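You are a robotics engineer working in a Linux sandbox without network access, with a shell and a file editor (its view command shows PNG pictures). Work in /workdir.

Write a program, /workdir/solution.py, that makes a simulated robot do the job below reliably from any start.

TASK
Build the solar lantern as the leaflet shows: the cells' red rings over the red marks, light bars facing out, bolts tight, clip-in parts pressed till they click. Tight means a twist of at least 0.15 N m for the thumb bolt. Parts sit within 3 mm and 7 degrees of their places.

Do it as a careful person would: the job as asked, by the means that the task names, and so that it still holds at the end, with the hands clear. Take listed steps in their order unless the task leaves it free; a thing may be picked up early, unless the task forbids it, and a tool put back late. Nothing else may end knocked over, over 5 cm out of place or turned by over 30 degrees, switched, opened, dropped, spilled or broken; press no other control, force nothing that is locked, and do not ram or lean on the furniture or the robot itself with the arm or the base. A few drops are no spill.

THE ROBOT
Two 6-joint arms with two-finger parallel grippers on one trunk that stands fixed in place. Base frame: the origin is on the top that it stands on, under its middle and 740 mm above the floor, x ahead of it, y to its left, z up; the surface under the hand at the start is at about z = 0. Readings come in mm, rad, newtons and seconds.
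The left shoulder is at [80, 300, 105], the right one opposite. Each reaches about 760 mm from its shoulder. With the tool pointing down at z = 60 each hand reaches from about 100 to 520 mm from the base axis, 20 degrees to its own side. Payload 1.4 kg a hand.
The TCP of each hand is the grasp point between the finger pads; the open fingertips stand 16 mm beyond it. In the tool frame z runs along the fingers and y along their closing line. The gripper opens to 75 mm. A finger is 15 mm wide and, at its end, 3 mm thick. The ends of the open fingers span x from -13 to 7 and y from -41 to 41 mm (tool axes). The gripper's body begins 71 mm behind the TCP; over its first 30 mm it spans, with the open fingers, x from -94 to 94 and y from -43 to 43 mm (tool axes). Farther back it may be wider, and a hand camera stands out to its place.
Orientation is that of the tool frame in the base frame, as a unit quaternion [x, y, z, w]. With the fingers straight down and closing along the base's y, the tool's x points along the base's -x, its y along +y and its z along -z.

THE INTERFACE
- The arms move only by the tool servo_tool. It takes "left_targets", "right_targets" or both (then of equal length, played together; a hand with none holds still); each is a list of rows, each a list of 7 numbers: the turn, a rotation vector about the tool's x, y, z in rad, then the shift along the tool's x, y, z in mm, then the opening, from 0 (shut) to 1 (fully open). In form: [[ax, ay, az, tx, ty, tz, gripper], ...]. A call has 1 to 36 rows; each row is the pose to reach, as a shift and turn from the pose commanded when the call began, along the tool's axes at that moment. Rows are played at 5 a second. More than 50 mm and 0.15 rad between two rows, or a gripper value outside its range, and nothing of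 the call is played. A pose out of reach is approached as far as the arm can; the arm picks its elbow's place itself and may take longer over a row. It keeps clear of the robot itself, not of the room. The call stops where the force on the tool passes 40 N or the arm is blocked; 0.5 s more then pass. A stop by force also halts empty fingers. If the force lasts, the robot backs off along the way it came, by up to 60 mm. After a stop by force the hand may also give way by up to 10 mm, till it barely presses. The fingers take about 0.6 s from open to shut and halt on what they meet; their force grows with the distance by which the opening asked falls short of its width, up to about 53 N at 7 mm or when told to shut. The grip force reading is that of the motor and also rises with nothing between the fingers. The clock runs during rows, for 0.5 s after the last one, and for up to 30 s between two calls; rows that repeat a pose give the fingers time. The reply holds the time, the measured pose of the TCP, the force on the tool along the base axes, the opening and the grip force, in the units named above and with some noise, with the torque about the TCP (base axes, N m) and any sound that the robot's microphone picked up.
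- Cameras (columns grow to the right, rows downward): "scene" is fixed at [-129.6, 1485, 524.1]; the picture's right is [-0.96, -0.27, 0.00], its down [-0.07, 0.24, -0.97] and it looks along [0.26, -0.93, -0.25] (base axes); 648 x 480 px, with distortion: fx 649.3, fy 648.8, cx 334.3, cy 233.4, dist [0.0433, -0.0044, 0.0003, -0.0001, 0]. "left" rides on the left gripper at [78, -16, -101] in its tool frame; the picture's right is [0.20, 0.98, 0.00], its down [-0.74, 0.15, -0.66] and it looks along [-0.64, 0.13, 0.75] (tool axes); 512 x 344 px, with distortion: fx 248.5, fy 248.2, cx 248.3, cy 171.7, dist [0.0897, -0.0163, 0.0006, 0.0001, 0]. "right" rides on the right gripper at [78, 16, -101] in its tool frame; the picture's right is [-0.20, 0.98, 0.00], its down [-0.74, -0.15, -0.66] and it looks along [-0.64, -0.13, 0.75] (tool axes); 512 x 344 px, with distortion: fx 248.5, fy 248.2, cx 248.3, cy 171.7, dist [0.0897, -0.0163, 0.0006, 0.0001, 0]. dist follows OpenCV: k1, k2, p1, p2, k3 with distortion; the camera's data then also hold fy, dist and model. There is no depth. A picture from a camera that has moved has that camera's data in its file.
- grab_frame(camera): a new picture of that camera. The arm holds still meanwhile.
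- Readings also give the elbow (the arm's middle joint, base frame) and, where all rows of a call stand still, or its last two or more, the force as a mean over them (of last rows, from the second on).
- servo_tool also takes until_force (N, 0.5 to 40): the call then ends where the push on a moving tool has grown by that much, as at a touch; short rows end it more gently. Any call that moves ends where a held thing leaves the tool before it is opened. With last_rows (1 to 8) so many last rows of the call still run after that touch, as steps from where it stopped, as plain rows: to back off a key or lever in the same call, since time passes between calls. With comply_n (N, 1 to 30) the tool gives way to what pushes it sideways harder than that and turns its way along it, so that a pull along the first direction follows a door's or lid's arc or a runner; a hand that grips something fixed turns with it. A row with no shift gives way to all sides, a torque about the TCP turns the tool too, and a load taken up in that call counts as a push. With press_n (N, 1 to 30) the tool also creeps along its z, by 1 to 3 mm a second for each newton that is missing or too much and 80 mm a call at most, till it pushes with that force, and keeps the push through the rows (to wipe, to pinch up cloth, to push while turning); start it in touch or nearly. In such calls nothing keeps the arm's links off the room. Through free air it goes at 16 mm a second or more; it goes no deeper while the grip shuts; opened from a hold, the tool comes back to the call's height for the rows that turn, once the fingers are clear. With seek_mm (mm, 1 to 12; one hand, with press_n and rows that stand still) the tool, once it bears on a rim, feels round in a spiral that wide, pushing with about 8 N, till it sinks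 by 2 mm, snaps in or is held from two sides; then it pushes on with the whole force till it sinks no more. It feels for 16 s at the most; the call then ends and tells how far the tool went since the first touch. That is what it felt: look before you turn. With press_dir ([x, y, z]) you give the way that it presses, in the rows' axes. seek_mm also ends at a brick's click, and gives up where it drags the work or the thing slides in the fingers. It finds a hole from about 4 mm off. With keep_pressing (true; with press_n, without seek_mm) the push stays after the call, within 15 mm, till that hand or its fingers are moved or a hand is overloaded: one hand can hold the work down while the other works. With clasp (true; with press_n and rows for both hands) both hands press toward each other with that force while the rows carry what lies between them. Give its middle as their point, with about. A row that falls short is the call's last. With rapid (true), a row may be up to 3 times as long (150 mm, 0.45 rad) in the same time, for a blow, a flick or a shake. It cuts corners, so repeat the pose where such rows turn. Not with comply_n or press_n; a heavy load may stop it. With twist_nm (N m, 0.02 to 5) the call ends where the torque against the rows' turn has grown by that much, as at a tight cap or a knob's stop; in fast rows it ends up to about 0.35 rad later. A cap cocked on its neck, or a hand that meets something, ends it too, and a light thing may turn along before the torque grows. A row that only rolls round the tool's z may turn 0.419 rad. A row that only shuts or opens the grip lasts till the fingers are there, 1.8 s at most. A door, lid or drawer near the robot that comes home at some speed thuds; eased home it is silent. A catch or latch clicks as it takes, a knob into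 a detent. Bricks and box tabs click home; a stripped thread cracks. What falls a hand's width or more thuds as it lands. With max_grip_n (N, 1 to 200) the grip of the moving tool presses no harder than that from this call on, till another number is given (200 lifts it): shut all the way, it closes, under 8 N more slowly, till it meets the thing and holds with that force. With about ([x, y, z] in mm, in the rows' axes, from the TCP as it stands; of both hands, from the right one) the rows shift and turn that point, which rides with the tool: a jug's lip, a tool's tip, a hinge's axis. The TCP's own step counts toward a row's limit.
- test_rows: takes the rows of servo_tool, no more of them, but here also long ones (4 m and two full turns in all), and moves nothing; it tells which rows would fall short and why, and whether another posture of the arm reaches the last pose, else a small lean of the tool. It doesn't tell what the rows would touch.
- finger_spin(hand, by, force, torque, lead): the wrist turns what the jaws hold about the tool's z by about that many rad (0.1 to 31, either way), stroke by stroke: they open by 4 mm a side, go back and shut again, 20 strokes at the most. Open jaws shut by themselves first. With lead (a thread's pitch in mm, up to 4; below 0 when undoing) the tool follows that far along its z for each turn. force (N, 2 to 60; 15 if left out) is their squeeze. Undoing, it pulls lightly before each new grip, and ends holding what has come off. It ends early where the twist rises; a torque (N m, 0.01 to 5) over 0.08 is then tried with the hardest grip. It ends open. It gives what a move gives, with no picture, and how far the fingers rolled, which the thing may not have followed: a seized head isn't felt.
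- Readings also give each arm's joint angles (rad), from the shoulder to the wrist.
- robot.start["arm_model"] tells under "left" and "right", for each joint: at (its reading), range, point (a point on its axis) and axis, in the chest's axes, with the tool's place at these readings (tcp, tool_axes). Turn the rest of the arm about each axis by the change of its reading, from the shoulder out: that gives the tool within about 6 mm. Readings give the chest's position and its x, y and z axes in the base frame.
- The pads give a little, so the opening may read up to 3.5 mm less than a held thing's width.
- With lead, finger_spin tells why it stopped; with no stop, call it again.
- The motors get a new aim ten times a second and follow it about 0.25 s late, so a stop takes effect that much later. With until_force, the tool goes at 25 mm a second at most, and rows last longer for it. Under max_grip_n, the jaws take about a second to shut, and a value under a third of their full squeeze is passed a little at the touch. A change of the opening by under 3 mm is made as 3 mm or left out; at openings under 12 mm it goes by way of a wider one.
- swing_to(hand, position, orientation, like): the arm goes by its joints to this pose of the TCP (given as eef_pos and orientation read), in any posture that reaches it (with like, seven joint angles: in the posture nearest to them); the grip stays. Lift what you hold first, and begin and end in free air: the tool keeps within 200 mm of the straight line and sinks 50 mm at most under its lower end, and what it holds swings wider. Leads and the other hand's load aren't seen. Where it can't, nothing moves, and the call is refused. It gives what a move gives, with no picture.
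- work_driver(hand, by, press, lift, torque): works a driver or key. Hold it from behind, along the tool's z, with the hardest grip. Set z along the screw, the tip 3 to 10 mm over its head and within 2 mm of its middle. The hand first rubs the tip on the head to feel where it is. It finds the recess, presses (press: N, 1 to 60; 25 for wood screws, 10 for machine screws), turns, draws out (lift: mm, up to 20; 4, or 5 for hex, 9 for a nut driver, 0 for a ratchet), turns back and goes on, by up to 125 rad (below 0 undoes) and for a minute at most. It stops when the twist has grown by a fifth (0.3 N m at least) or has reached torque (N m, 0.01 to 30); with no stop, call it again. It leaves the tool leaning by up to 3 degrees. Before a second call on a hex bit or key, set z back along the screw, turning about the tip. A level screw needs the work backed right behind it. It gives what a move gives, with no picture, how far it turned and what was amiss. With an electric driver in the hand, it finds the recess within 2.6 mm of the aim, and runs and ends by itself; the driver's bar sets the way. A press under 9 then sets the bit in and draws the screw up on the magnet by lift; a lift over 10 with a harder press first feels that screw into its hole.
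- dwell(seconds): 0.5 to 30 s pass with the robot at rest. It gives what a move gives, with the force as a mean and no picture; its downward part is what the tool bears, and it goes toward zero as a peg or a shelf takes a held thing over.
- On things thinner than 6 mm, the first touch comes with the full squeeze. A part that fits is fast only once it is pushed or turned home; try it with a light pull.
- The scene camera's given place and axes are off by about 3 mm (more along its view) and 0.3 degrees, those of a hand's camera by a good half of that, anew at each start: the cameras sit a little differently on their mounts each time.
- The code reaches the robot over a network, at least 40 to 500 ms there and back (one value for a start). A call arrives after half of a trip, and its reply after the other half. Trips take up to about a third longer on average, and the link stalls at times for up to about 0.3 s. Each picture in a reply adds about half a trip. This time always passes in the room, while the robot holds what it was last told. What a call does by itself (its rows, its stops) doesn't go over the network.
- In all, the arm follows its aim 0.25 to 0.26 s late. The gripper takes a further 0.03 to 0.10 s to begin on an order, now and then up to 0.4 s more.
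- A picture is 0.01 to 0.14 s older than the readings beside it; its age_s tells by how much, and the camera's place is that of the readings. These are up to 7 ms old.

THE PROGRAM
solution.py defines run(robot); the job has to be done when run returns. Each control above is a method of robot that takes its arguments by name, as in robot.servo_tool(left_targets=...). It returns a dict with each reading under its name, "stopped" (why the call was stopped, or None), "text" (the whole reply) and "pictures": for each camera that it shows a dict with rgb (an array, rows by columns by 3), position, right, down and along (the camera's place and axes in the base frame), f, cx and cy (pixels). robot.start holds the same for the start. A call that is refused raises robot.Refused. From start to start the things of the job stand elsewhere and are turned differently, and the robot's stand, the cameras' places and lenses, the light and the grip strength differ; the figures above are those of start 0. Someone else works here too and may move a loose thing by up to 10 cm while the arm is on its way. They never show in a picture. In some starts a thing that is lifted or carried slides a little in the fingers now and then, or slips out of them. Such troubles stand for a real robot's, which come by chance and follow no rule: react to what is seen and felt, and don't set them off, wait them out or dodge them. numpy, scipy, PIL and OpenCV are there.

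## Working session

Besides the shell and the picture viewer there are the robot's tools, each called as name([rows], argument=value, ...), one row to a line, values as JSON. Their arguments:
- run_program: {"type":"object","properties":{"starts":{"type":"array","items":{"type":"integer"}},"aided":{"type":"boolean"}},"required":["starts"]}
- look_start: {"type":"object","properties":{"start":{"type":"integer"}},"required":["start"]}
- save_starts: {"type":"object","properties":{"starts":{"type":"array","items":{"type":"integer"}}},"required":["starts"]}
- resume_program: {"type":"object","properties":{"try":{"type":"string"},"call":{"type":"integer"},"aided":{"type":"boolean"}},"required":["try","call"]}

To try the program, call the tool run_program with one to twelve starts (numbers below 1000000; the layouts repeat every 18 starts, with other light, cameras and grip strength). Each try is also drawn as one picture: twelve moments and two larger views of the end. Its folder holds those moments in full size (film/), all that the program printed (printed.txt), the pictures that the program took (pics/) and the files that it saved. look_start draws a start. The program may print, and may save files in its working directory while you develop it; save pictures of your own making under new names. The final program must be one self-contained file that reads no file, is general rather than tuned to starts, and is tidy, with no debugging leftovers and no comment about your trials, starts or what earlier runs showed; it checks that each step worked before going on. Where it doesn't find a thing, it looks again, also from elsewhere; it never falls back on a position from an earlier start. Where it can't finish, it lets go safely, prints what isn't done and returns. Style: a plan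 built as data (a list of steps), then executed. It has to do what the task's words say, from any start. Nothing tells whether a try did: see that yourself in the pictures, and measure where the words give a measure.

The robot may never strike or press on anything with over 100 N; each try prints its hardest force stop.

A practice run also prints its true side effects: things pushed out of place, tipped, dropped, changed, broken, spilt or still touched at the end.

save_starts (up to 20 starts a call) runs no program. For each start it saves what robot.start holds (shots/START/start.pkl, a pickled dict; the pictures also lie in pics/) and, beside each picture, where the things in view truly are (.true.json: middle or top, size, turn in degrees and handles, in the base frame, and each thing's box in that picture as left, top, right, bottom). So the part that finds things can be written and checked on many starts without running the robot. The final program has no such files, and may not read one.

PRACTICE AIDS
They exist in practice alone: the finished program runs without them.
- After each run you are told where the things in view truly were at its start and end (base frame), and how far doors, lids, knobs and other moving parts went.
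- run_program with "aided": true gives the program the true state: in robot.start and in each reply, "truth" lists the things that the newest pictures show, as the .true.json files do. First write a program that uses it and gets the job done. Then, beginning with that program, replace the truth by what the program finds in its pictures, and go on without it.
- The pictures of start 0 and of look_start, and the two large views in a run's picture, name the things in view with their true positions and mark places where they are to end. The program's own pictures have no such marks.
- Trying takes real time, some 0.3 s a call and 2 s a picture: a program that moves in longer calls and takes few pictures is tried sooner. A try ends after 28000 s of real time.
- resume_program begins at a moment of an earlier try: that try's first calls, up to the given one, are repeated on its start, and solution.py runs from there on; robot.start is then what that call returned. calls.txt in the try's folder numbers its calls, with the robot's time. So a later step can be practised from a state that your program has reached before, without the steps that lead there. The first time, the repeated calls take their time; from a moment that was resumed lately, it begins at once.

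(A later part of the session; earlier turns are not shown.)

```bash
cd /workdir && sed -n 1,30p src/20_solids.py && sed -n '/^class Shape/,$p' src/20_solids.py
```

```text
# ---------------------------------------------------------------- solids

COLOURS = {
    'table': (40, 98, 93), 'finger': (58, 58, 58), 'black': (62, 58, 58), 'dark': (18, 18, 18),
    'green': (65, 165, 85), 'white': (225, 225, 225), 'brass': (190, 160, 85), 'red': (215, 65, 68),
    'purple': (165, 105, 210), 'blue': (45, 105, 200), 'steel': (185, 187, 182), 'yellow': (230, 203, 58),
    'grey': (170, 170, 170), 'tray': (215, 215, 215), 'navy': (62, 58, 92), 'copper': (215, 120, 60),
    'amber': (215, 165, 50), 'glass': (160, 168, 163), 'alloy': (195, 195, 188), 'shank': (150, 165, 160),
}
SHINY = {'steel': (0.36, 0.6, 0.58), 'glass': (0.57, 0.69, 0.69), 'alloy': (0.37, 0.46, 0.46),
         'yellow': (0.72, 0.68, 0.45), 'shank': (0.56, 0.65, 0.64)}


class Prism:
    """A box with rounded upright edges; with the full radius it is a cylinder. Holes are prisms too."""

    def __init__(self, paint, length, width, z0, z1, radius=0.0, x=0.0, y=0.0, frame=None, holes=(), light=1.0):
        self.half = np.array([length / 2, width / 2, (z1 - z0) / 2])
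        self.radius = radius
        self.frame = (np.eye(4) if frame is None else frame) @ shift(x, y, (z0 + z1) / 2)
        self.back = inv(self.frame)
        self.holes = list(holes)
        self.rims = np.array([-1, 1]) * self.half[2]
        for hole in self.holes:
            own = hole.back @ self.frame
            if own[2, 2] > 0.99:
                hole.rims = np.clip(hole.rims, *(own[2, 3] + self.rims))
        self.colour = np.array(COLOURS[paint]) * light
        self.side_light = np.array(SHINY.get(paint, (0.56, 0.58, 0.58)))

class Shape:
    """A rigid union of solids."""

    def __init__(self, *solids):
        self.solids = solids
        self.pieces = [piece for solid in solids for piece in (solid, *solid.holes)]
        corners = np.vstack([solid.corners() for solid in solids])
        self.low, self.high = corners.min(0), corners.max(0)
        self.middle = (self.low + self.high) / 2
        self.box = Prism('dark', *(self.high - self.low)[:2], self.low[2], self.high[2], 0, *self.middle[:2])
        self.reach = norm(self.high - self.middle)

    def cast(self, origin, rays):
        """Depth, piece and normal of the first hit of each ray."""
        depth, piece = np.full(len(rays), np.inf), np.full(len(rays), -1)
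        near, far = self.box.span(origin, rays)
        inside = np.flatnonzero((near < far) & (far > 0))
        for solid in self.solids if len(inside) else ():
            near, far = solid.span(origin, rays[inside])
            met = (near < far) & (near > 0) & (near < depth[inside])
            if not met.any():
                continue
            rows, near, far = inside[met], near[met], far[met]
            first = self.pieces.index(solid)
            which = np.full(len(rows), first)
            gaps = [hole.span(origin, rays[rows]) for hole in solid.holes]
            for number, (start, end) in 2 * list(enumerate(gaps)):
                through = (start <= near + 1e-3) & (end > near)
                near, which = np.where(through, end, near), np.where(through, first + 1 + number, which)
            hit = (near < far - 1e-3) & (near < depth[rows])
            depth[rows[hit]], piece[rows[hit]] = near[hit], which[hit]
        normal = np.zeros((len(rays), 3))
        for number in np.unique(piece[piece >= 0]):
            rows = piece == number
            face = self.pieces[number].normal(origin + rays[rows] * depth[rows, None])
            normal[rows] = -face * np.sign((face * rays[rows]).sum(1))[:, None]
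        return depth, piece, normal

    def distance(self, points):
        return np.min([np.max([solid.distance(points), *[-hole.distance(points) for hole in solid.holes]], 0)
                       for solid in self.solids], 0)

    def skin(self):
        """Points along the solids' edges, about 6 mm apart."""
        points = np.vstack([solid.points_at(solid.edge_marks(eye, 3.0)) for solid in self.solids
                            for eye in 1000 * np.eye(3)])
        points = points[self.distance(points) < 0.1]
        return points[np.unique(np.rint(points / 6), axis=0, return_index=True)[1]]

    def floor(self, rotation):
        """How far the lowest point lies under the origin when the shape is turned so."""
        points = np.vstack([solid.points_at(solid.edge_marks(1000 * EZ, 1.0)) for solid in self.solids])
        return -(points[self.distance(points) < 0.1] @ rotation[2, :3]).min()


def trace(scene, origin, rays):
    """Depth, colour and owner (-1: the bench) that rays meet in a list of (shape, pose)."""
    depth = np.where(rays[:, 2] < -1e-3, -origin[2] / np.minimum(rays[:, 2], -1e-3), 3000.0)
    colour = np.tile(np.array(COLOURS['table'], float), (len(rays), 1))
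    owner = np.full(len(rays), -1)
    for number, (shape, place) in enumerate(scene):
        toward = apply(place, shape.middle) - origin
        rows = np.flatnonzero(toward @ toward - np.maximum(rays @ toward, 0) ** 2 < shape.reach ** 2)
        if not len(rows):
            continue
        found, piece, normal = shape.cast(apply(inv(place), origin), rays[rows] @ place[:3, :3])
        hit = np.isfinite(found) & ((found < depth[rows]) | (owner[rows] < 0))
        rows, piece = rows[hit], piece[hit]
        up = np.clip(normal[hit] @ place[2, :3], -0.4, 1)[:, None]
        base = np.array([p.colour for p in shape.pieces])[piece]
        side = np.array([p.side_light for p in shape.pieces])[piece]
        depth[rows], colour[rows], owner[rows] = found[hit], base * (side + (1 - side) * up), number
    return depth, colour, owner
```

```bash
cd /workdir; wc -l src/*; ls dev; cat dev/mk.sh; cat dev/ed.py; cat dev/x_run.py
```

```text
   106 src/10_geom.py
   235 src/20_solids.py
   286 src/30_vision.py
   109 src/35_parts.py
   111 src/40_kinematics.py
   132 src/45_belief.py
   204 src/50_arm.py
   268 src/55_eyes.py
    76 src/57_clutter.py
   172 src/60_room.py
   263 src/65_grasps.py
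   204 src/70_bench.py
   122 src/75_hands.py
    40 src/78_sites.py
    25 src/80_plan.py
   195 src/83_fitting.py
   107 src/84_screwing.py
   214 src/85_build.py
     9 src/90_run.py
  2878 total
all.py
b5.pkl
base0.py
cl.py
dbg.py
ds.py
ed.py
lg.sh
m1.py
mk.sh
ov.py
pecks.py
raw.py
rec.py
sheet.py
t_find.py
t_plan.py
t_site.py
tools.py
x_base.py
x_bolt.py
x_ho.py
x_land.py
x_run.py
x_survey.py
#!/bin/bash
# builds solution.py from src and the given dev files
cd /workdir; python3 - "$@" <<'P'
import glob,sys
open('solution.py','w').write('\n\n'.join(open(f).read() for f in sorted(glob.glob('src/*.py'))+['dev/'+a+'.py' for a in sys.argv[1:]]))
P
python3 -m py_compile solution.py
def sub(f,a,b,c=1):
    f=f if '/' in f else __import__('glob').glob(f'/workdir/src/{f}*.py')[0]
    s=open(f).read(); assert a in s,(f,a); open(f,'w').write(s.replace(a,b) if c==0 else s.replace(a,b,c))
def between(f,a,b,new):
    "replaces from the start of a up to (not including) b; b=None: to the end"
    f=f if '/' in f else __import__('glob').glob(f'/workdir/src/{f}*.py')[0]
    s=open(f).read(); i=s.index(a); j=len(s) if b is None else s.index(b,i+1); open(f,'w').write(s[:i]+new+s[j:])
RESUME=None
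plain_run,plain_init=run,Builder.__init__
QUICK=True
def quick():
    sweep=Screwing.sweep
    def few(s): s.n=getattr(s,'n',0)+1; return sweep(s) and s.n<2
    Screwing.sweep=few; Screwing.tighten=lambda s:True
def run(robot):
    if QUICK: quick()
    R=Rec(robot); patch()
    wrap_(Builder,'__init__',None,lambda c,r,s,robot:DBG.update(b=s))
    try:
        if RESUME:
            b=load_state(RESUME)
            for step in PLAN:
                if step.name not in b.placed: b.attempt(step.name,b.do,step)
            b.stand_back()
        else: plain_run(R)
    except Exception: dbg('CRASH',traceback.format_exc()); print(traceback.format_exc()[-600:])
    finally:
        R.save()
        if DBG['b']: keep_state(DBG['b'],'end')
```

```bash
cd /workdir; cat src/50_arm* src/60_room*
```

```text
# ---------------------------------------------------------------- driving an arm

FULL_OPENING = 75.0
DOWN = rot_y(180)
REAL_JOINTS = [0, 1, 3, 4, 5, 6]
STIFFNESS = np.array([80, 80, 80, 10, 10, 10]) * 1000.0  # N mm per rad
FRICTION_LAG = np.array([0.25, 0.55, 0.42, 0.35, 0.4, 0.3]) * DEG
WANDER = spread_of(0.7, 0.7, 0.7, 0.17, 0.17, 0.17)


class Setback(Exception):
    """Something went wrong that another try may put right."""


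def camera_pose(data):
    left, _, right = np.linalg.svd(np.column_stack([data['right'], data['down'], data['along']]))
    return pose(left @ right, data['position'])


class Arm:
    """One arm. Its joints are springs with friction, so the aim is led past the place that is wanted."""

    def __init__(self, robot, belief, side):
        self.robot, self.side, self.sign = robot, side, -1 if side == 'left' else 1
        model = robot.start['arm_model'][side]
        self.base = shift(*model['point'][0][:2])
        self.joints = self.aim = np.array(model['at'])[REAL_JOINTS]
        self.lens = Lens(robot.start['pictures'][side])
        self.stand = Frame(belief, None, self.base, spread_of(10, 10, 4, 0.4, 0.4, 0.01))
        self.linkage = Linkage(belief, self.stand, self.sign)
        self.hand = Frame(belief, self.linkage, np.eye(4), WANDER)
        mount = inv(self.read_pose(self.joints)) @ camera_pose(robot.start['pictures'][side])
        self.camera = Frame(belief, self.hand, mount, spread_of(1.5, 1.5, 2.6, 0.15, 0.15, 0.15))
        self.linkage.set(self.joints)
        self.lag = np.array([FRICTION_LAG, -FRICTION_LAG])
        self.opening = self.width = self.held_width = FULL_OPENING
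        self.adrift = True
        self.held = self.other = self.move = self.hold = None
        self.force = np.zeros(3)
        self.clicks = self.chances = 0

    def read_pose(self, joints):
        """The tool's pose as the robot itself reckons it."""
        return self.base @ link_poses(self.sign, joints)[-1]

    def links_at(self, joints):
        return [self.stand.local @ link for link in link_poses(self.sign, joints + self.linkage.bend(joints))]

    def pose_at(self, joints):
        return self.links_at(joints)[-1] @ self.hand.local

    def link_balls(self, joints):
        links = self.links_at(joints)
        return np.concatenate([carried(links[link], [ball]) for link, *ball in LINK_BALLS], -2)

    def balls(self, joints, opening):
        return np.concatenate([self.link_balls(joints), carried(self.pose_at(joints), hand_balls(self.sign, opening))], -2)

    def joints_for(self, tools):
        true = solve_joints(self.sign, inv(self.stand.local) @ tools @ inv(self.hand.local))
        return true - self.linkage.bend(true - self.linkage.errors[:6])

    def settle(self, joints=None):
        """Tells the belief where the arm is; the farther it went, the less is known of its local error."""
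        joints = self.joints if joints is None else joints
        if joints is self.linkage.settled is self.linkage.joints:
            return
        share = np.exp(-0.5 * (norm(joints - self.linkage.settled) / 0.5) ** 2)
        self.hand.local = step_of(share * twist_of(self.hand.local))
        self.hand.fade(share)
        self.hand.loosen((1 - share ** 2) * WANDER)
        self.linkage.settled = joints
        self.linkage.set(joints)

    def take_reading(self, reply):
        joints = np.array(reply[self.side + '_joint angles'])[REAL_JOINTS]
        told = pose(Rotation.from_quat(reply[self.side + '_orientation']).as_matrix(), reply[self.side + '_eef_pos'])
        weight = 1 / np.array([0.06, 0.06, 0.06, 0.0006, 0.0006, 0.0006])
        screws = joint_screws(self.sign, joints) * weight[:, None]
        miss = twist_of(inv(self.read_pose(joints)) @ told) * weight
        self.joints = joints + np.linalg.solve(screws.T @ screws + np.eye(6) / 0.0003 ** 2, screws.T @ miss)
        self.linkage.set(self.joints)
        self.width = reply[self.side + '_gripper_width']
        self.force = np.array(reply.get(self.side + '_mean force') or reply[self.side + '_contact_force'])

    def order(self, control, **arguments):
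        """Makes a call that moves this arm."""
        reply = getattr(self.robot, control)(**arguments)
        for arm in (self, self.other):
            if arm.side + '_joint angles' in reply:
                arm.take_reading(reply)
        self.clicks += bool(re.search('heard.*(snap|click)', reply['text']))
        if reply['stopped'] or re.search('out of reach|short of|fell short', reply['text']):
            for arm in (self, self.other):
                arm.aim, arm.adrift = arm.joints, True
        if self.held and (self.width < max(self.held_width - 4, 0.4 * self.held_width) or 'left the tool' in reply['text']):
            self.give_up()
        return reply

    def give_up(self):
        """What has slipped out and come to rest may still stand between the fingers."""
        part, self.held = self.held, None
        part.lose()
        self.grip(0)
        if self.width > 0.8:
            self.grip(self.width + 16)
            self.slide_to(self.hand.pose() @ shift(z=-self.move.back), 10)
        raise Setback(f'the {part.kind} slipped out of the fingers')

    def play(self, aims, opening=None, **options):
        """Commands the joints through these aims, five a second. Tells whether all were played."""
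        self.opening = self.opening if opening is None else float(np.clip(opening, 0, FULL_OPENING))
        rows, last = [], self.aim
        for aim in aims:
            step = twist_of(inv(self.read_pose(last)) @ self.read_pose(aim))
            count = 1 + int(max(norm(step[:3]) / 46, norm(step[3:]) / 0.14))
            rows += list(np.linspace(last, aim, count + 1)[1:])
            last = aim
        for first in range(0, len(rows), 36):
            part = np.array(rows[first:first + 36])
            steps = [twist_of(step) for step in inv(self.read_pose(self.aim)) @ self.read_pose(part)]
            targets = [[*step[3:].tolist(), *step[:3].tolist(), self.opening / FULL_OPENING] for step in steps]
            self.aim = aim = part[-1]
            self.order('servo_tool', **{self.side + '_targets': targets}, **options)
            if self.aim is not aim:
                return False
        return True

    def anchor(self):
        """Makes the commanded pose known again, in free air."""
        tool = self.read_pose(self.joints)
        joints = self.joints
        try:
            self.order('swing_to', hand=self.side, position=tool[:3, 3].tolist(), like=np.insert(joints, 2, 0).tolist(),
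                       orientation=Rotation.from_matrix(tool[:3, :3]).as_quat().tolist())
        except self.robot.Refused:
            return
        self.aim, self.adrift = joints, False

    def led(self, path):
        """The aims that make the joints follow a path in spite of their friction."""
        aims, place, aim = [], self.joints, self.aim
        for joints in path:
            moving = np.abs(joints - place) > 0.02 * DEG
            aim = np.where(moving, joints + np.where(joints > place, *self.lag), aim)
            place = np.where(moving, joints, place)
            aims.append(aim)
        return aims

    def follow(self, path, opening=None, free=True, **options):
        """Goes through these joint readings. In free air it learns how far the joints lag."""
        travel = path[-1] - ([self.joints] + list(path))[max(0, len(path) - 4)]
        aims = self.led(path)
        done = self.play(aims + aims[-1:], opening, **options)
        if done and free and np.abs(self.aim - self.joints).max() > 1.6 * DEG:
            self.adrift = True
        elif done and free:
            rows = np.array([travel > 0.5 * DEG, travel < -0.5 * DEG])
            self.lag = self.lag + 0.5 * rows * np.clip(self.aim - self.joints - self.lag, -0.5 * DEG, 0.5 * DEG)
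        return done

    def joint_line(self, corners, pace=34.0):
        """Rows along straight lines in joint space, about pace mm apart and shorter at the end."""
        path = []
        for start, end in zip(corners, corners[1:]):
            tools = self.read_pose(np.linspace(start, end, 9))
            steps = np.array([twist_of(inv(a) @ b) for a, b in zip(tools, tools[1:])])
            length = 8 * max(norm(steps[:, :3]).max(), 300 * norm(steps[:, 3:]).max())
            path += list(np.linspace(start, end, 2 + int(length / pace))[1:])
        return eased(corners[0], path)

    def straight_line(self, start, end, pace):
        """Rows along a straight line between two tool poses."""
        step = twist_of(inv(start) @ end)
        count = 1 + int(max(norm(step[:3]), 300 * norm(step[3:])) / pace)
        return list(self.joints_for(np.array([blend(start, end, (k + 1) / count) for k in range(count)])))

    def slide_to(self, tool, pace=15.0, **more):
        path = [joints for joints in self.straight_line(self.hand.pose(), tool, pace) if joint_room(joints) > -0.025]
        return bool(path) and self.follow(eased(self.joints, path), **more)

    def home_on(self, tool, within=0.7, tries=3):
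        """Creeps up to a pose in free air."""
        for _ in range(tries):
            miss = self.joints_for(tool) - self.joints
            if not norm(self.hand.pose()[:3, 3] - tool[:3, 3]) > within or not np.isfinite(miss).all():
                break
            against = miss * (self.aim - self.joints) < 0
            across = np.where(miss > 0, *self.lag) * 0.8 - (self.aim - self.joints)
            step = miss + across * against * (np.abs(miss) > 0.06 * DEG)
            self.play([self.aim + 0.6 * step, self.aim + step])

    def give(self, joints, force, point):
        """How far the joints' springs must be wound up to push with a force at a point in the tool's frame."""
        push = force @ self.pose_at(joints)[:3, :3]
        return joint_screws(self.sign, joints).T @ np.r_[push, np.cross(point, push)] / STIFFNESS

    def grip(self, opening, force=200):
        self.play([self.aim] * 4, opening, max_grip_n=force)


def eased(start, path):
    before = ([start] + path)[-2]
    return path[:-1] + [before + share * (path[-1] - before) for share in (0.7, 1.0)]
# ---------------------------------------------------------------- room to move

FAR = 20.0
TRUNK = np.array([(0, 0, z, 58) for z in range(0, 500, 40)], float)
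STAND_BALLS = sum(link < 1 for link, *_ in LINK_BALLS)
UPPER_BALLS = sum(link < 2 for link, *_ in LINK_BALLS)


def ball_gaps(some, others):
    """The least gap between two sets of balls."""
    a, b = some[..., :3], others[..., :3]
    squares = (a ** 2).sum(-1)[..., None] + (b ** 2).sum(-1)[..., None, :] - 2 * a @ np.swapaxes(b, -1, -2)
    return (np.sqrt(np.maximum(squares, 0)) - some[..., 3:] - others[..., None, :, 3]).min((-1, -2))


def skin_balls(shape, place):
    return np.c_[apply(place, shape.skin), np.zeros(len(shape.skin))]


class Room:
    """The bench, the clutter and a list of (shape, pose); it tells how far an arm is from them, up to FAR."""

    def __init__(self, clutter, scene):
        self.clutter, self.scene = clutter, scene
        self.hazards = []

    def gaps(self, balls, floor=True):
        if not balls.size:
            return np.zeros(balls.shape[:-2])
        points, radii = balls[..., :3].reshape(-1, 3), balls[..., 3].ravel()
        gaps = np.minimum(points[:, 2] - radii if floor else FAR + 0 * radii, FAR)
        if self.clutter:
            gaps = np.minimum(gaps, self.clutter.distance(points) - radii)
        low, high = (points - radii[:, None]).min(0) - FAR, (points + radii[:, None]).max(0) + FAR
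        for shape, place in self.scene + self.hazards:
            middle = apply(place, shape.middle)
            if (middle + shape.reach < low).any() or (middle - shape.reach > high).any():
                continue
            local = apply(inv(place), points)
            over = np.maximum(np.maximum(shape.low - local, local - shape.high), 0)
            rows = np.flatnonzero(np.einsum('pk,pk->p', over, over) < np.maximum(gaps + radii, 1e-3) ** 2)
            if len(rows):
                gaps[rows] = np.minimum(gaps[rows], shape.distance(local[rows]) - radii[rows])
        return gaps.reshape(balls.shape[:-1]).min(-1)

    def arm_gaps(self, arm, joints, opening, load=None):
        """For rows of joint readings; the load is a set of balls in the tool's frame."""
        hand = hand_balls(arm.sign, opening)
        if load is not None:
            hand = np.concatenate([hand, np.broadcast_to(load, hand.shape[:-2] + load.shape)], -2)
        links, hand = arm.link_balls(joints), carried(arm.pose_at(joints), hand)
        moving = np.concatenate([links[:, UPPER_BALLS - 2:], hand], 1)
        own = np.minimum(ball_gaps(hand[:, ::-3], links[:, :UPPER_BALLS]), ball_gaps(moving[:, ::-3], TRUNK))
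        return np.minimum(self.gaps(moving), own - 10)


def arms_apart(arm, joints, opening, load=None):
    """How far an arm would be from the other one, as that stands now."""
    def coarse(each, balls, extra):
        fingers = len(LINK_BALLS) + 2 * len(FINGER_BALLS)
        rows = np.r_[:len(LINK_BALLS), len(LINK_BALLS):fingers:5, fingers:balls.shape[-2]]
        return balls[..., rows, :] if extra is None else np.concatenate([balls[..., rows, :], extra], -2)

    other = arm.other
    own = coarse(arm, arm.balls(joints, opening), None if load is None else carried(arm.pose_at(joints), load[::4]))
    held = skin_balls(other.held.shape, other.held.pose())[::4] if other.held else None
    return ball_gaps(own, coarse(other, other.balls(other.joints, other.width), held))


SWEEP = np.array([450, 500, 380, 300, 240, 130])  # about how far the hand's parts go for a rad of each joint


def posture(arm, swivel, radius, height, lean, roll):
    return arm.joints_for(arm.base @ rot_z(swivel) @ shift(radius, 0, height) @ rot_y(-lean) @ rot_z(roll) @ DOWN)


def waypoints(arm, start, end):
    """Postures by way of which an arm may get round things: its two ends raised, and high ones between."""
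    points = []
    for joints in (start, end):
        tool = arm.pose_at(joints)
        points += [joints - (0, 0.1 * k, 0.04 * k, 0, 0, 0) for k in (1, 2, 4)]
        points += [arm.joints_for(shift(z=rise) @ tool) for rise in (30, 70)]
        points += [arm.joints_for(tool @ shift(z=-back)) for back in (30, 70)]
        for radius, height, lean in ((230, 170, 10), (260, 240, 30), (330, 320, 50)):
            high = posture(arm, arm.sign * joints[0] / DEG, radius, height, lean, 0)
            points += [np.r_[joints[0], high[1:5], other[5]] for other in (start, end)]
    points += [(start + end) / 2 - (0, 0.15 * k, 0.05 * k, 0, 0, 0) for k in (1, 2, 3)]
    return [joints for joints in points if joint_room(joints) > 0]


def find_route(room, arm, end, opening, load=None):
    """Corners in joint space from where an arm is to the end, clear of all; None if there are none."""
    def gaps(rows):
        return np.minimum(room.arm_gaps(arm, rows, opening, load), arms_apart(arm, rows, opening, load) - 25)

    nodes = np.array([arm.joints, end] + waypoints(arm, arm.joints, end))
    at_nodes = gaps(nodes)
    if arms_apart(arm, nodes[1:2], opening, load)[0] < min(30, arms_apart(arm, nodes[:1], opening, load)[0] - 1):
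        return None
    lengths = norm((nodes[:, None] - nodes) * SWEEP)
    for margin in (16.0, 9.0, 4.0):
        costs = lengths + 60
        blocked = np.r_[False, False, at_nodes[2:] < np.minimum(margin, at_nodes[:2].min() + 0.1 * lengths[2:, :2].min(1))]
        costs[blocked] = costs[:, blocked] = np.inf
        clear = set()
        for _ in range(70):
            before = dijkstra(costs, indices=0, return_predecessors=True)[1]
            if before[1] < 0:
                break
            chain = [1]
            while chain[0]:
                chain.insert(0, before[chain[0]])
            for a, b in zip(chain, chain[1:]):
                if (a, b) in clear:
                    continue
                rows = np.linspace(nodes[a], nodes[b], 3 + int(lengths[a, b] / 18))
                allowed = at_nodes[:2] - 2 + 0.1 * norm((rows[:, None] - nodes[:2]) * SWEEP)
                if (gaps(rows) < np.minimum(allowed.min(1), margin)).any():
                    costs[a, b] = costs[b, a] = np.inf
                    break
                clear.add((a, b))
            else:
                return list(nodes[chain])
    return None


@functools.cache
def some_postures(sign):
    """A fixed cloud of joint readings with the hand looking down or outward."""
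    swivel, radius, height, lean, side, roll = np.random.default_rng(0).uniform(
        (-110, 110, 50, -15, -35, -112), (110, 560, 400, 85, 35, 112), (90000, 6)).T
    tools = spin(2, swivel * DEG) @ spin(1, -lean * DEG) @ spin(0, side * DEG) @ spin(2, roll * DEG) @ DOWN
    tools[:, :3, 3] = np.c_[radius * np.cos(swivel * DEG), radius * np.sin(swivel * DEG), height]
    joints = solve_joints(sign, tools)
    return joints[joint_room(joints) > 0.03]


def viewpoints(room, arm, points, span=190, pitch=40, unlike=(), facing=None):
    """Joint readings from which an arm's camera sees some points well, the best first.

    It should look down on them by about pitch degrees, and from another side than the cameras that are unlike.
    A flat part is best seen from the side that it is facing."""
    joints = some_postures(arm.sign)
    middle = points.mean(0)
    joints = joints[np.abs(wrap(arm.sign * joints[:, 0] / DEG - yaw_of(pose(np.outer(middle - arm.base[:3, 3], EX))))) < 70]
    cameras = arm.pose_at(joints) @ arm.camera.local
    ahead = (middle - cameras[:, None, :3, 3]) @ cameras[:, :3, :3]
    rows = np.flatnonzero((ahead[:, 0, 2] > 0.75 * norm(ahead[:, 0])) & (norm(ahead[:, 0]) < 2.4 * span))
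    joints, eyes = joints[rows], cameras[rows, :3, 3]
    ahead = (points - eyes[:, None]) @ cameras[rows, :3, :3]
    x, y = np.moveaxis(ahead[..., :2] / np.maximum(ahead[..., 2:], 1), -1, 0)
    shown = (np.abs(x) < 0.88) & (np.abs(y) < 0.6) & (np.abs(x) > 0.55 * (y + 0.24))
    toward = unit(eyes - middle)
    costs = (6 * (1 - shown.mean(1)) + 2 * (x ** 2 + y ** 2).mean(1) + 3 * np.abs(np.log(norm(eyes - middle) / span))
             + ((np.arcsin(toward[:, 2]) / DEG - pitch) / 22) ** 2 + norm((joints - arm.joints) * SWEEP) / 900)
    for eye in unlike:
        costs += 3 * (toward @ unit(eye - middle)) ** 4
    if facing is not None:
        costs += 7 * np.exp(-(toward @ facing / 0.45) ** 2) - 0.8 * np.sign(toward @ facing)
    others = arm.other.balls(arm.other.joints, arm.other.width)
    rows = np.argsort(costs)[:750]
    for batch in np.array_split(rows, 3) if len(rows) > 3 else ():
        batch = batch[arms_apart(arm, joints[batch], arm.opening) > 60]
        batch = batch[room.arm_gaps(arm, joints[batch], arm.opening) > 17][:70]
        for k in batch:
            rays, ranges = unit(points - eyes[k]), norm(points - eyes[k])
            along = np.clip(rays @ (others[:, :3] - eyes[k]).T, 0, ranges[:, None])
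            hidden = (norm(eyes[k] + along[..., None] * rays[:, None] - others[:, :3]) < others[:, 3]).any(1)
            hidden |= trace(room.scene, eyes[k], rays)[0] < ranges - 12
            costs[k] += 9 * (hidden & shown[k]).mean()
        yield from joints[batch[np.argsort(costs[batch])][:3]]
```

```bash
cd /workdir; cat src/65_grasps* src/75_hands*
```

```text
# ---------------------------------------------------------------- where and how a part is gripped

Pinch = namedtuple('Pinch', 'at axis width cost pitch', defaults=(0.0, 6))
PINCHES = {
    'foot': [Pinch((x, 0, 7), EY, 56, abs(x) / 20) for x in (-30, 0, 30)],
    'cell': [Pinch((0, 0, 3.5), EX, 65), Pinch((0, 0, 0), EY, 18.4, 2)],
    'board': [Pinch((0, 0, 7.5), EX, 13), Pinch((0, 0, 7.5), EY, 13, 0.5)],
    'deck': [Pinch((x, 0, 11), EY, 56, abs(x) / 12) for x in (-25, 0, 25)],
    'stopper': [Pinch((0, 0, 10), EY, 20, pitch=3), Pinch((0, 0, 10), EX, 12, pitch=12)],
    'knob': [Pinch((0, 0, 9), EY, 15.4)],
    'core': [Pinch((0, 0, z), EY, 29.4) for z in (20, 29)],
    'bar': [Pinch((0, 0, z), axis, width, cost + (47 - z) / 25) for z in (30, 39, 47)
            for axis, width, cost in ((EX, 12, 0), (EY, 3, 2))],
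    'globe': [Pinch((0, 0, z), EY, 49.2) for z in (42, 60)],
    'disc': [Pinch((0, 0, 13), EY, 49)],
    'pillar': [Pinch((0, 0, z), EY, 14) for z in (45, 60, 75)],
    'roof': [Pinch((x, 0, 8), EY, 56, abs(x) / 12) for x in (-25, 0, 25)],
    'bolt': [Pinch((0, 0, 134), EY, 22)] + [Pinch((0, 0, z), EY, 5, 1.5) for z in (60, 85, 110)],
    'panel': [Pinch((0, 0, 2), EY, 44), Pinch((0, 0, 2), EX, 66, 1)],
    'handle': [Pinch((0, 0, 35), EZ, 9.5), Pinch((0, 0, 35), EY, 12.2)]
              + [Pinch((x, 0, 18), EX, 11.4, 2) for x in (-41.5, 41.5)],
}
PAD = np.array([(x, 0, z) for z in np.arange(-12.5, TIP, 1.5) for x in np.arange(-19, 7, 1.5)
                if x > np.interp(-z, -FINGER[:, 0], FINGER[:, 1])])
Grasps = namedtuple('Grasps', 'tool at width back cost')
Option = namedtuple('Option', 'cost tool opening extra')
Move = namedtuple('Move', 'cost arm hold width back pick place')


def twins_of(kind):
    """The turns that leave a part as it is."""
    return spin(2, np.arange(0, 360, 360 / (LOOKS[kind].turns or 24)) * DEG)


def nearest_twin(kind, place, like):
    """Of those turns, the one that makes a part's pose most like another."""
    wanted = place[:3, :3].T @ like[:3, :3]
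    return max(twins_of(kind), key=lambda twin: np.trace(twin[:3, :3].T @ wanted))


@functools.cache
def grasps_of(kind):
    """Tool poses in a part's frame. Each has the place and width of its grip, and how far to back off to be clear."""
    shape, found = SHAPES[kind], []
    hands = {pinch.width: hand_balls(1, pinch.width + 4) for pinch in PINCHES[kind]}
    leans = [(pinch, angle) for pinch in PINCHES[kind] for angle in range(0, 360, pinch.pitch)]
    for (pinch, angle), reach in itertools.product(leans, (1.5, 3, 5, 9, 15)):
        across = EZ if pinch.axis[2] == 0 else EY
        along = -turn(pinch.axis * angle * DEG) @ across
        for way in (1, -1) if LOOKS[kind].turns % 2 else (1,):
            tool = pose(np.c_[np.cross(way * pinch.axis, along), way * pinch.axis, along], pinch.at - along * (TIP - reach))
            balls = carried(tool, hands[pinch.width])
            gaps = shape.distance(balls[:, :3]) - balls[:, 3]
            if (gaps < np.where(balls[:, 3] > 15, 2, 0.5)).any():
                continue
            sides = [shape.distance(apply(tool, PAD + side * EY * (pinch.width / 2 - 0.7))) < 0 for side in (-1, 1)]
            touched = PAD[sides[0] & sides[1]]
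            if len(touched) < 6:
                continue
            local = apply(inv(tool), shape.skin)
            between = local[(np.abs(local[:, 1]) < pinch.width / 2 + 8) & (np.abs(local[:, 0] + 5) < 22), 2]
            back = TIP + 14 - max(np.r_[between, TIP - reach].min(), -35)
            cost = pinch.cost + 9 / np.sqrt(touched.var(0).sum()) + 1.5 / min(reach, 7) + 0.5 * (1 + along[2])
            found.append((tool, pinch.at, pinch.width, back, cost + 1.5 * max(1.9 - gaps.min(), 0)))
    return Grasps(*map(np.array, zip(*found)))


def reach_costs(arm, *stages):
    """The cost of an arm's passing through tool poses; infinite where it cannot."""
    room = np.min([joint_room(arm.joints_for(tools)) for tools in np.broadcast_arrays(*stages)], 0)
    return np.where(room > 0.005, 0.03 / (np.abs(room) + 0.012), np.inf)


def gap_costs(gaps, least):
    return np.where(gaps > least, 2.5 / (np.maximum(gaps - least, 0) + 1), np.inf)


def raised(tools, heights):
    out = tools + np.zeros(np.shape(heights) + (1, 1))
    out[..., 2, 3] += heights
    return out


def backed(tools, lengths):
    out = tools.copy()
    out[..., :3, 3] -= tools[..., :3, 2] * np.asarray(lengths)[..., None]
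    return out


class Pick:
    """The ways of taking a part from where it lies. Extra is the skew of the fingers against its faces.

    Ways that are like those of the moves already tried cost more."""

    def __init__(self, room, kind, place, lift, tried=()):
        self.room, self.lift = Room(room.clutter, room.scene + [(SHAPES[kind], place)]), lift
        self.without, self.tried = room, tried
        self.twins = place @ twins_of(kind)
        self.extras = np.array([0, 8, -8, 16, -16] if LOOKS[kind].turns else [0])

    def survey(self, arm, grasps):
        """Tool poses and their costs without regard to collisions, by grasp, twin and extra."""
        pivots = np.array([shift(*apply(inv(tool), at)) for tool, at in zip(grasps.tool, grasps.at)])[:, None]
        skewed = grasps.tool[:, None] @ pivots @ spin(0, self.extras * DEG) @ np.linalg.inv(pivots)
        tools = self.twins[:, None] @ skewed[:, None]
        costs = np.full(tools.shape[:3], np.inf)
        rows = (tools[..., 2, 2] < 0.2) & (tools[..., 2, 3] > 3)
        backs = np.broadcast_to(grasps.back[:, None, None], rows.shape)[rows]
        costs[rows] = reach_costs(arm, tools[rows], backed(tools[rows], backs), raised(tools[rows], self.lift))
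        for move in self.tried:
            costs += 3 * (move.arm is arm) * np.exp(8 * ((tools * move.pick.tool)[..., :3, :3].sum((-1, -2)) - 3))
        return tools, costs + np.abs(self.extras) / 3 + (1 + tools[..., 2, 2])

    def check(self, arm, tools, widths, backs, _):
        """The costs of collisions and the openings to use."""
        costs, openings = np.full(len(tools), np.inf), widths.copy()
        for slack, price in ((18, 0), (11, 0.5), (6, 2)):
            rows = np.flatnonzero(costs > price + 0.8)
            wide = np.minimum(widths[rows] + slack, FULL_OPENING)
            trial = price + gap_costs(self.room.arm_gaps(arm, arm.joints_for(tools[rows]), wide), 0.8) if len(rows) else 0
            better = trial < costs[rows]
            costs[rows], openings[rows] = np.minimum(trial, costs[rows]), np.where(better, wide, openings[rows])
        for share in (0.5, 1):
            for room, stage, wide in ((self.room, backed(tools, share * backs), openings),
                                      (self.without, raised(tools, share * self.lift), widths)):
                rows = np.flatnonzero(np.isfinite(costs))
                if len(rows):
                    costs[rows] += 0.4 * gap_costs(room.arm_gaps(arm, arm.joints_for(stage[rows]), wide[rows]), 0.8)
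        return costs, openings


class Place:
    """The ways of lowering a part to one of some goals. Extra is the height over the goal at which it is let go."""

    def __init__(self, room, kind, goals, hover, drop):
        self.room, self.hover, self.kind = room, hover, kind
        self.twins = (np.array(goals)[:, None] @ twins_of(kind)).reshape(-1, 4, 4)
        self.extras = np.unique(np.linspace(0, drop, 4))

    def survey(self, arm, grasps):
        seated = self.twins @ grasps.tool[:, None]
        tools = raised(seated[:, :, None], self.extras)
        costs = np.full(tools.shape[:3], np.inf)
        rows = (seated[..., 2, 2] < 0.2) & (seated[..., 2, 3] > -self.extras[-1])
        backs = np.broadcast_to(grasps.back[:, None], rows.shape)[rows]
        lowest = tools[rows][:, len(self.extras) // 2]
        costs[rows] = reach_costs(arm, raised(seated[rows], self.hover), lowest, backed(lowest, backs))[:, None]
        return tools, costs + 2 * self.extras / max(self.extras[-1], 1) + 2 * (1 + tools[..., 2, 2])

    def check(self, arm, tools, widths, backs, extras):
        costs, openings = np.full(len(tools), np.inf), widths.copy()
        widest = np.maximum(widths, 22 * (self.kind == 'bolt'))
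        for slack, price in ((12, 0), (6, 0.5), (3.5, 1.5)):
            rows = np.flatnonzero(costs > price + 0.8)
            wide = np.minimum(widest[rows] + slack, FULL_OPENING)
            trial = price + gap_costs(self.room.arm_gaps(arm, arm.joints_for(tools[rows]), wide), 0.5) if len(rows) else 0
            better = trial < costs[rows]
            costs[rows], openings[rows] = np.minimum(trial, costs[rows]), np.where(better, wide, openings[rows])
        rows = np.flatnonzero(np.isfinite(costs))
        if len(rows):
            gaps = self.room.arm_gaps(arm, arm.joints_for(tools[rows]), np.maximum(widths[rows] - 2, 0))
            costs[rows] += 1.2 * np.maximum(2.5 - gaps, 0)
        for share in (0.5, 1):
            for stage, wide in ((backed(tools, share * backs), openings), (raised(tools, share * (self.hover - extras)), widths)):
                rows = np.flatnonzero(np.isfinite(costs))
                if len(rows):
                    joints = np.nan_to_num(arm.joints_for(stage[rows]))
                    costs[rows] += 0.4 * gap_costs(self.room.arm_gaps(arm, joints, wide[rows]), 0.5)
        return costs, openings


def best_options(end, arm, grasps, rows, tools, costs, most=12):
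    """For each of some grasps, its best way at one end of a move."""
    flat = costs[rows].reshape(len(rows), -1)
    chosen = [(k, column) for k, line in enumerate(flat)
              for column in spread_over(np.argsort(line)[:np.isfinite(line).sum()], most)]
    which, columns = np.array(chosen).T
    tools = tools[rows].reshape(len(rows), -1, 4, 4)[which, columns]
    extras = end.extras[columns % len(end.extras)]
    more, openings = end.check(arm, tools, grasps.width[rows][which], grasps.back[rows][which], extras)
    options = [Option(*values) for values in zip(flat[which, columns] + more, tools, openings, extras)]
    return [min((option for option, owner in zip(options, which) if owner == k), key=lambda option: option.cost)
            for k in range(len(rows))]


def spread_over(values, most):
    return values[np.unique(np.linspace(0, len(values) - 1, most).astype(int))]


def some_grasps(kind, most=800):
    grasps = grasps_of(kind)
    rows = np.random.default_rng(0).permutation(len(grasps.cost))[:most]
    return Grasps(*[column[rows] for column in grasps])


def end_costs(end, arm, grasps):
    """The cost of each grasp at one end of a move."""
    tools, costs = end.survey(arm, grasps)
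    totals = costs.min((1, 2))
    rows = np.flatnonzero(np.isfinite(totals))
    if len(rows):
        totals[rows] = [option.cost for option in best_options(end, arm, grasps, rows, tools, costs, 4)]
    return totals


def spot_costs(arm, kind, grasps, costs, spots, seat, scene, hover, drop=0):
    """For each spot, the least cost of a grasp on a part that sits in a scene there. The grasps have their own costs."""
    twins = twins_of(kind)[::1 if LOOKS[kind].turns else 3]
    local = raised(seat @ twins @ grasps.tool[:, None], drop)
    which, twin = np.nonzero(np.isfinite(costs)[:, None] & (local[..., 2, 2] < 0.2))
    if not len(which):
        return np.full(len(spots), np.inf)
    local = local[which, twin]
    gaps = Room(None, scene).gaps(carried(local, hand_balls(arm.sign, grasps.width[which] + 6)))
    costs = costs[which] + gap_costs(gaps, 0.9) + 2 * (1 + local[:, 2, 2])
    rows = np.argsort(costs)[:np.isfinite(costs).sum()]
    rows = np.r_[rows[:25], spread_over(rows[25:], 75)] if len(rows) > 100 else rows
    tools = spots[:, None] @ local[rows]
    reach = reach_costs(arm, tools, raised(tools, hover - drop), backed(tools, grasps.back[which[rows]]))
    return (costs[rows] + reach).min(1, initial=np.inf)


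def plan_move(arms, grasps, pick, place, limit=np.inf):
    """The cheapest way for an arm to take a part and to put it down; either end may be None."""
    best = None
    for arm in arms:
        surveys = [end and end.survey(arm, grasps) for end in (pick, place)]
        bounds = grasps.cost + sum(survey[1].min((1, 2)) + 0.5 for survey in surveys if survey)
        order = np.argsort(bounds)
        for first in range(0, len(order), 16):
            rows = order[first:first + 16]
            rows = rows[bounds[rows] < limit - 0.3]
            if not len(rows):
                break
            totals, ends = grasps.cost[rows], []
            for end, survey in zip((pick, place), surveys):
                options = np.full(len(rows), None)
                open_rows = np.flatnonzero(totals < limit)
                if end and len(open_rows):
                    for k, option in zip(open_rows, best_options(end, arm, grasps, rows[open_rows], *survey)):
                        options[k] = option
                        totals[k] += option.cost
                ends.append(options)
            k = np.argmin(totals)
            if totals[k] < limit:
                limit, row = totals[k], rows[k]
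                best = Move(limit, arm, grasps.tool[row], grasps.width[row], grasps.back[row], ends[0][k], ends[1][k])
    return best


def plan_poke(room, arm, point):
    """The best tool pose for pressing down on a point with the shut fingers: cost, arm, pose and the touching spot."""
    heading, lean, side = np.meshgrid(np.arange(0, 360, 15), np.arange(-60, 61, 10), (0, 12, -12, 24, -24))
    tools = (spin(2, heading * DEG) @ spin(1, lean * DEG) @ spin(0, side * DEG) @ DOWN).reshape(-1, 4, 4)
    tips = np.c_[0.5 - 5.5 * np.tanh(12 * tools[:, 2, 0]), -2.6 * np.tanh(12 * tools[:, 2, 1]), np.full(len(tools), TIP)]
    tools[:, :3, 3] = point - np.einsum('nij,nj->ni', tools[:, :3, :3], tips)
    costs = reach_costs(arm, tools, raised(tools, 14)) + 8 * (1 + tools[:, 2, 2]) + np.abs(side.ravel()) / 12
    rows = np.argsort(costs)[:min(150, np.isfinite(costs).sum())]
    if not len(rows):
        return np.inf, arm, DOWN, None
    costs = costs[rows] + gap_costs(room.arm_gaps(arm, arm.joints_for(raised(tools[rows], 6)), 0.0), 3)
    best = rows[np.argmin(costs)]
    return costs.min(), arm, tools[best], tips[best]
# ---------------------------------------------------------------- taking and placing

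SQUEEZE = {'globe': 20}
CREEP, SLIDE = spread_of(0.2, 0.05, 0.2, 0.1, 0.3, 0.1), spread_of(4, 0.2, 4, 0.5, 8, 0.5)
IN_GRIP = np.diag(1 / np.array([np.inf, 0.3, np.inf, 1 * DEG, np.inf, 1 * DEG]) ** 2)


class Hands(Bench):
    def root_of(self, thing):
        return self.root_of(thing.parent) if isinstance(thing.parent, Thing) else thing

    def lift_of(self, part):
        """How far a part has to rise to be well clear of what it sits in."""
        own = self.family(part)
        around = Room(None, [(each.shape, each.pose()) for each in self.family(self.root_of(part)) if each not in own])
        heights = np.arange(0, 150, 3.0)
        gaps = around.gaps(carried(raised(part.pose(), heights), skin_balls(part.shape, UPRIGHT)))
        return 22 + heights[gaps < 2].max(initial=0)

    def pick_of(self, part):
        return Pick(self.room(*self.family(part)), part.kind, part.pose(), self.lift_of(part), part.tried)

    def check_on(self, view, part):
        """Makes sure by a picture that a loose part is where it was, unless a search has just found it at its old place."""
        root = self.root_of(part)
        root.loosen(level_doubt(root.pose(), 0.5, 0.05, 0.05, 0.5))
        below = own = self.see_lying(view, root) or 0
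        if root is not part:
            own = self.eyes.observe(view, part, 0.4, 4 * IN_SEAT)
            own = (0.35 if own is None else own) + 0.12 * (below > 0.5)
        missing = root if 0 < below < 0.35 else part
        if own < 0.42 and (missing.last_seen is None or norm(missing.last_seen - missing.middle()) > 4):
            self.lose(missing)
            raise Setback(f'the {part.kind} is not where it was')
        if part.kind != 'foot' and self.read_details([view], part):
            raise Setback(f'the {part.kind} lies the other way round')

    def take(self, part, move):
        """Grips a part and lifts it."""
        arm, pick = move.arm, move.pick
        grasp = inv(part.pose()) @ pick.tool
        part.tried.append(move)
        if not self.travel(arm, arm.joints_for(backed(pick.tool, move.back)), pick.opening):
            raise Setback(f'no way to the {part.kind}')
        self.check_on(self.snap(arm), part)
        tool = part.pose() @ grasp
        arm.slide_to(backed(tool, move.back - 6))
        arm.slide_to(backed(tool, 5), 10)
        for most in (9, 4.5):
            if norm(arm.hand.pose()[:3, 3] - backed(tool, 5)[:3, 3]) > most:
                arm.slide_to(backed(tool, move.back), 10)
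                self.lose(part)
                raise Setback(f'something is in the way to the {part.kind}')
            arm.home_on(backed(tool, 5), 1.0, 1)
        arm.slide_to(tool, 3, free=False)
        arm.home_on(tool, 1.4, 1)
        lift = self.lift_of(part)
        arm.settle()
        arm.grip(0, SQUEEZE.get(part.kind, 200))
        if not -min(4.5, 0.7 * move.width) < arm.width - move.width < 2:
            arm.grip(pick.opening)
            arm.slide_to(backed(tool, move.back), 10)
            self.lose(part)
            raise Setback(f'the fingers missed the {part.kind}')
        part.hang_on(arm.hand)
        part.last_seen = None
        self.align(part, arm, move.hold, grasp)
        arm.held, arm.held_width, arm.move, arm.hold, arm.chances = part, arm.width, move, inv(part.local), 2
        arm.slide_to(raised(arm.hand.pose(), lift), 10)
        self.see_held(self.snap(arm), part)

    def align(self, part, arm, hold, grasp):
        """The fingers centre a part and turn its faces their way."""
        wanted = inv(hold) @ nearest_twin(part.kind, inv(hold), inv(grasp))
        to_part = adjoint(inv(part.local))
        part.loosen(to_part @ spread_of(0.8, 4, 0.8, 8, 1.5, 5) @ to_part.T)
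        to_tool = adjoint(wanted)
        self.belief.learn(part, arm.hand, wanted, to_tool.T @ IN_GRIP @ to_tool)

    def plan_held(self, arm, place):
        """The best way to put a held part down with the grip as it is now."""
        arm.hold = inv(arm.held.local)
        grip = Grasps(*[np.array([value]) for value in (arm.hold, EZ, arm.move.width, arm.move.back, 0.0)])
        return plan_move([arm], grip, None, place)

    def see_held(self, view, part):
        """Follows a held part, which may have slid between the fingers."""
        to_part = adjoint(inv(part.local))
        part.loosen(to_part @ CREEP @ to_part.T)
        self.eyes.observe(view, part, 0.39, to_part @ SLIDE @ to_part.T)

    def see_lying(self, view, thing):
        """Follows a thing on the bench, which may have been nudged."""
        return self.eyes.observe(view, thing, 0.42, level_doubt(thing.pose(), 5, 0.05, 0.05, 4))

    @staticmethod
    def push(arm, force, point, rows=6):
        """Winds the arm up to press down with a force at a point in the tool's frame, then lets off."""
        start, wound = arm.aim, arm.give(arm.joints, -force * EZ, point)
        arm.play([start + wound * share for share in (*np.linspace(0, 1, rows + 1)[1:], 1, 1)])
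        arm.play([arm.aim + (arm.joints - arm.aim) * share for share in (0.4, 0.7, 0.85)])

    @staticmethod
    def let_go(arm, opening, back):
        arm.held = None
        arm.play([arm.aim + (arm.joints - arm.aim) * 0.7])
        arm.grip(opening)
        arm.slide_to(backed(arm.hand.pose(), back), 10)

    def poke(self, point, force):
        """Presses down on a point with the shut fingers' ends."""
        cost, arm, tool, tip = min((plan_poke(self.room(), arm, point) for arm in self.arms), key=lambda plan: plan[0])
        if cost == np.inf or not self.travel(arm, arm.joints_for(raised(tool, 14)), 0):
            return
        arm.slide_to(raised(tool, 4), 4)
        arm.home_on(raised(tool, 4), 0.7)
        arm.slide_to(raised(tool, -6), 2, free=False)
        self.push(arm, force, tip)
        arm.slide_to(raised(arm.hand.pose(), 16), 8)

    def clicks(self):
        return sum(arm.clicks for arm in self.arms)
```

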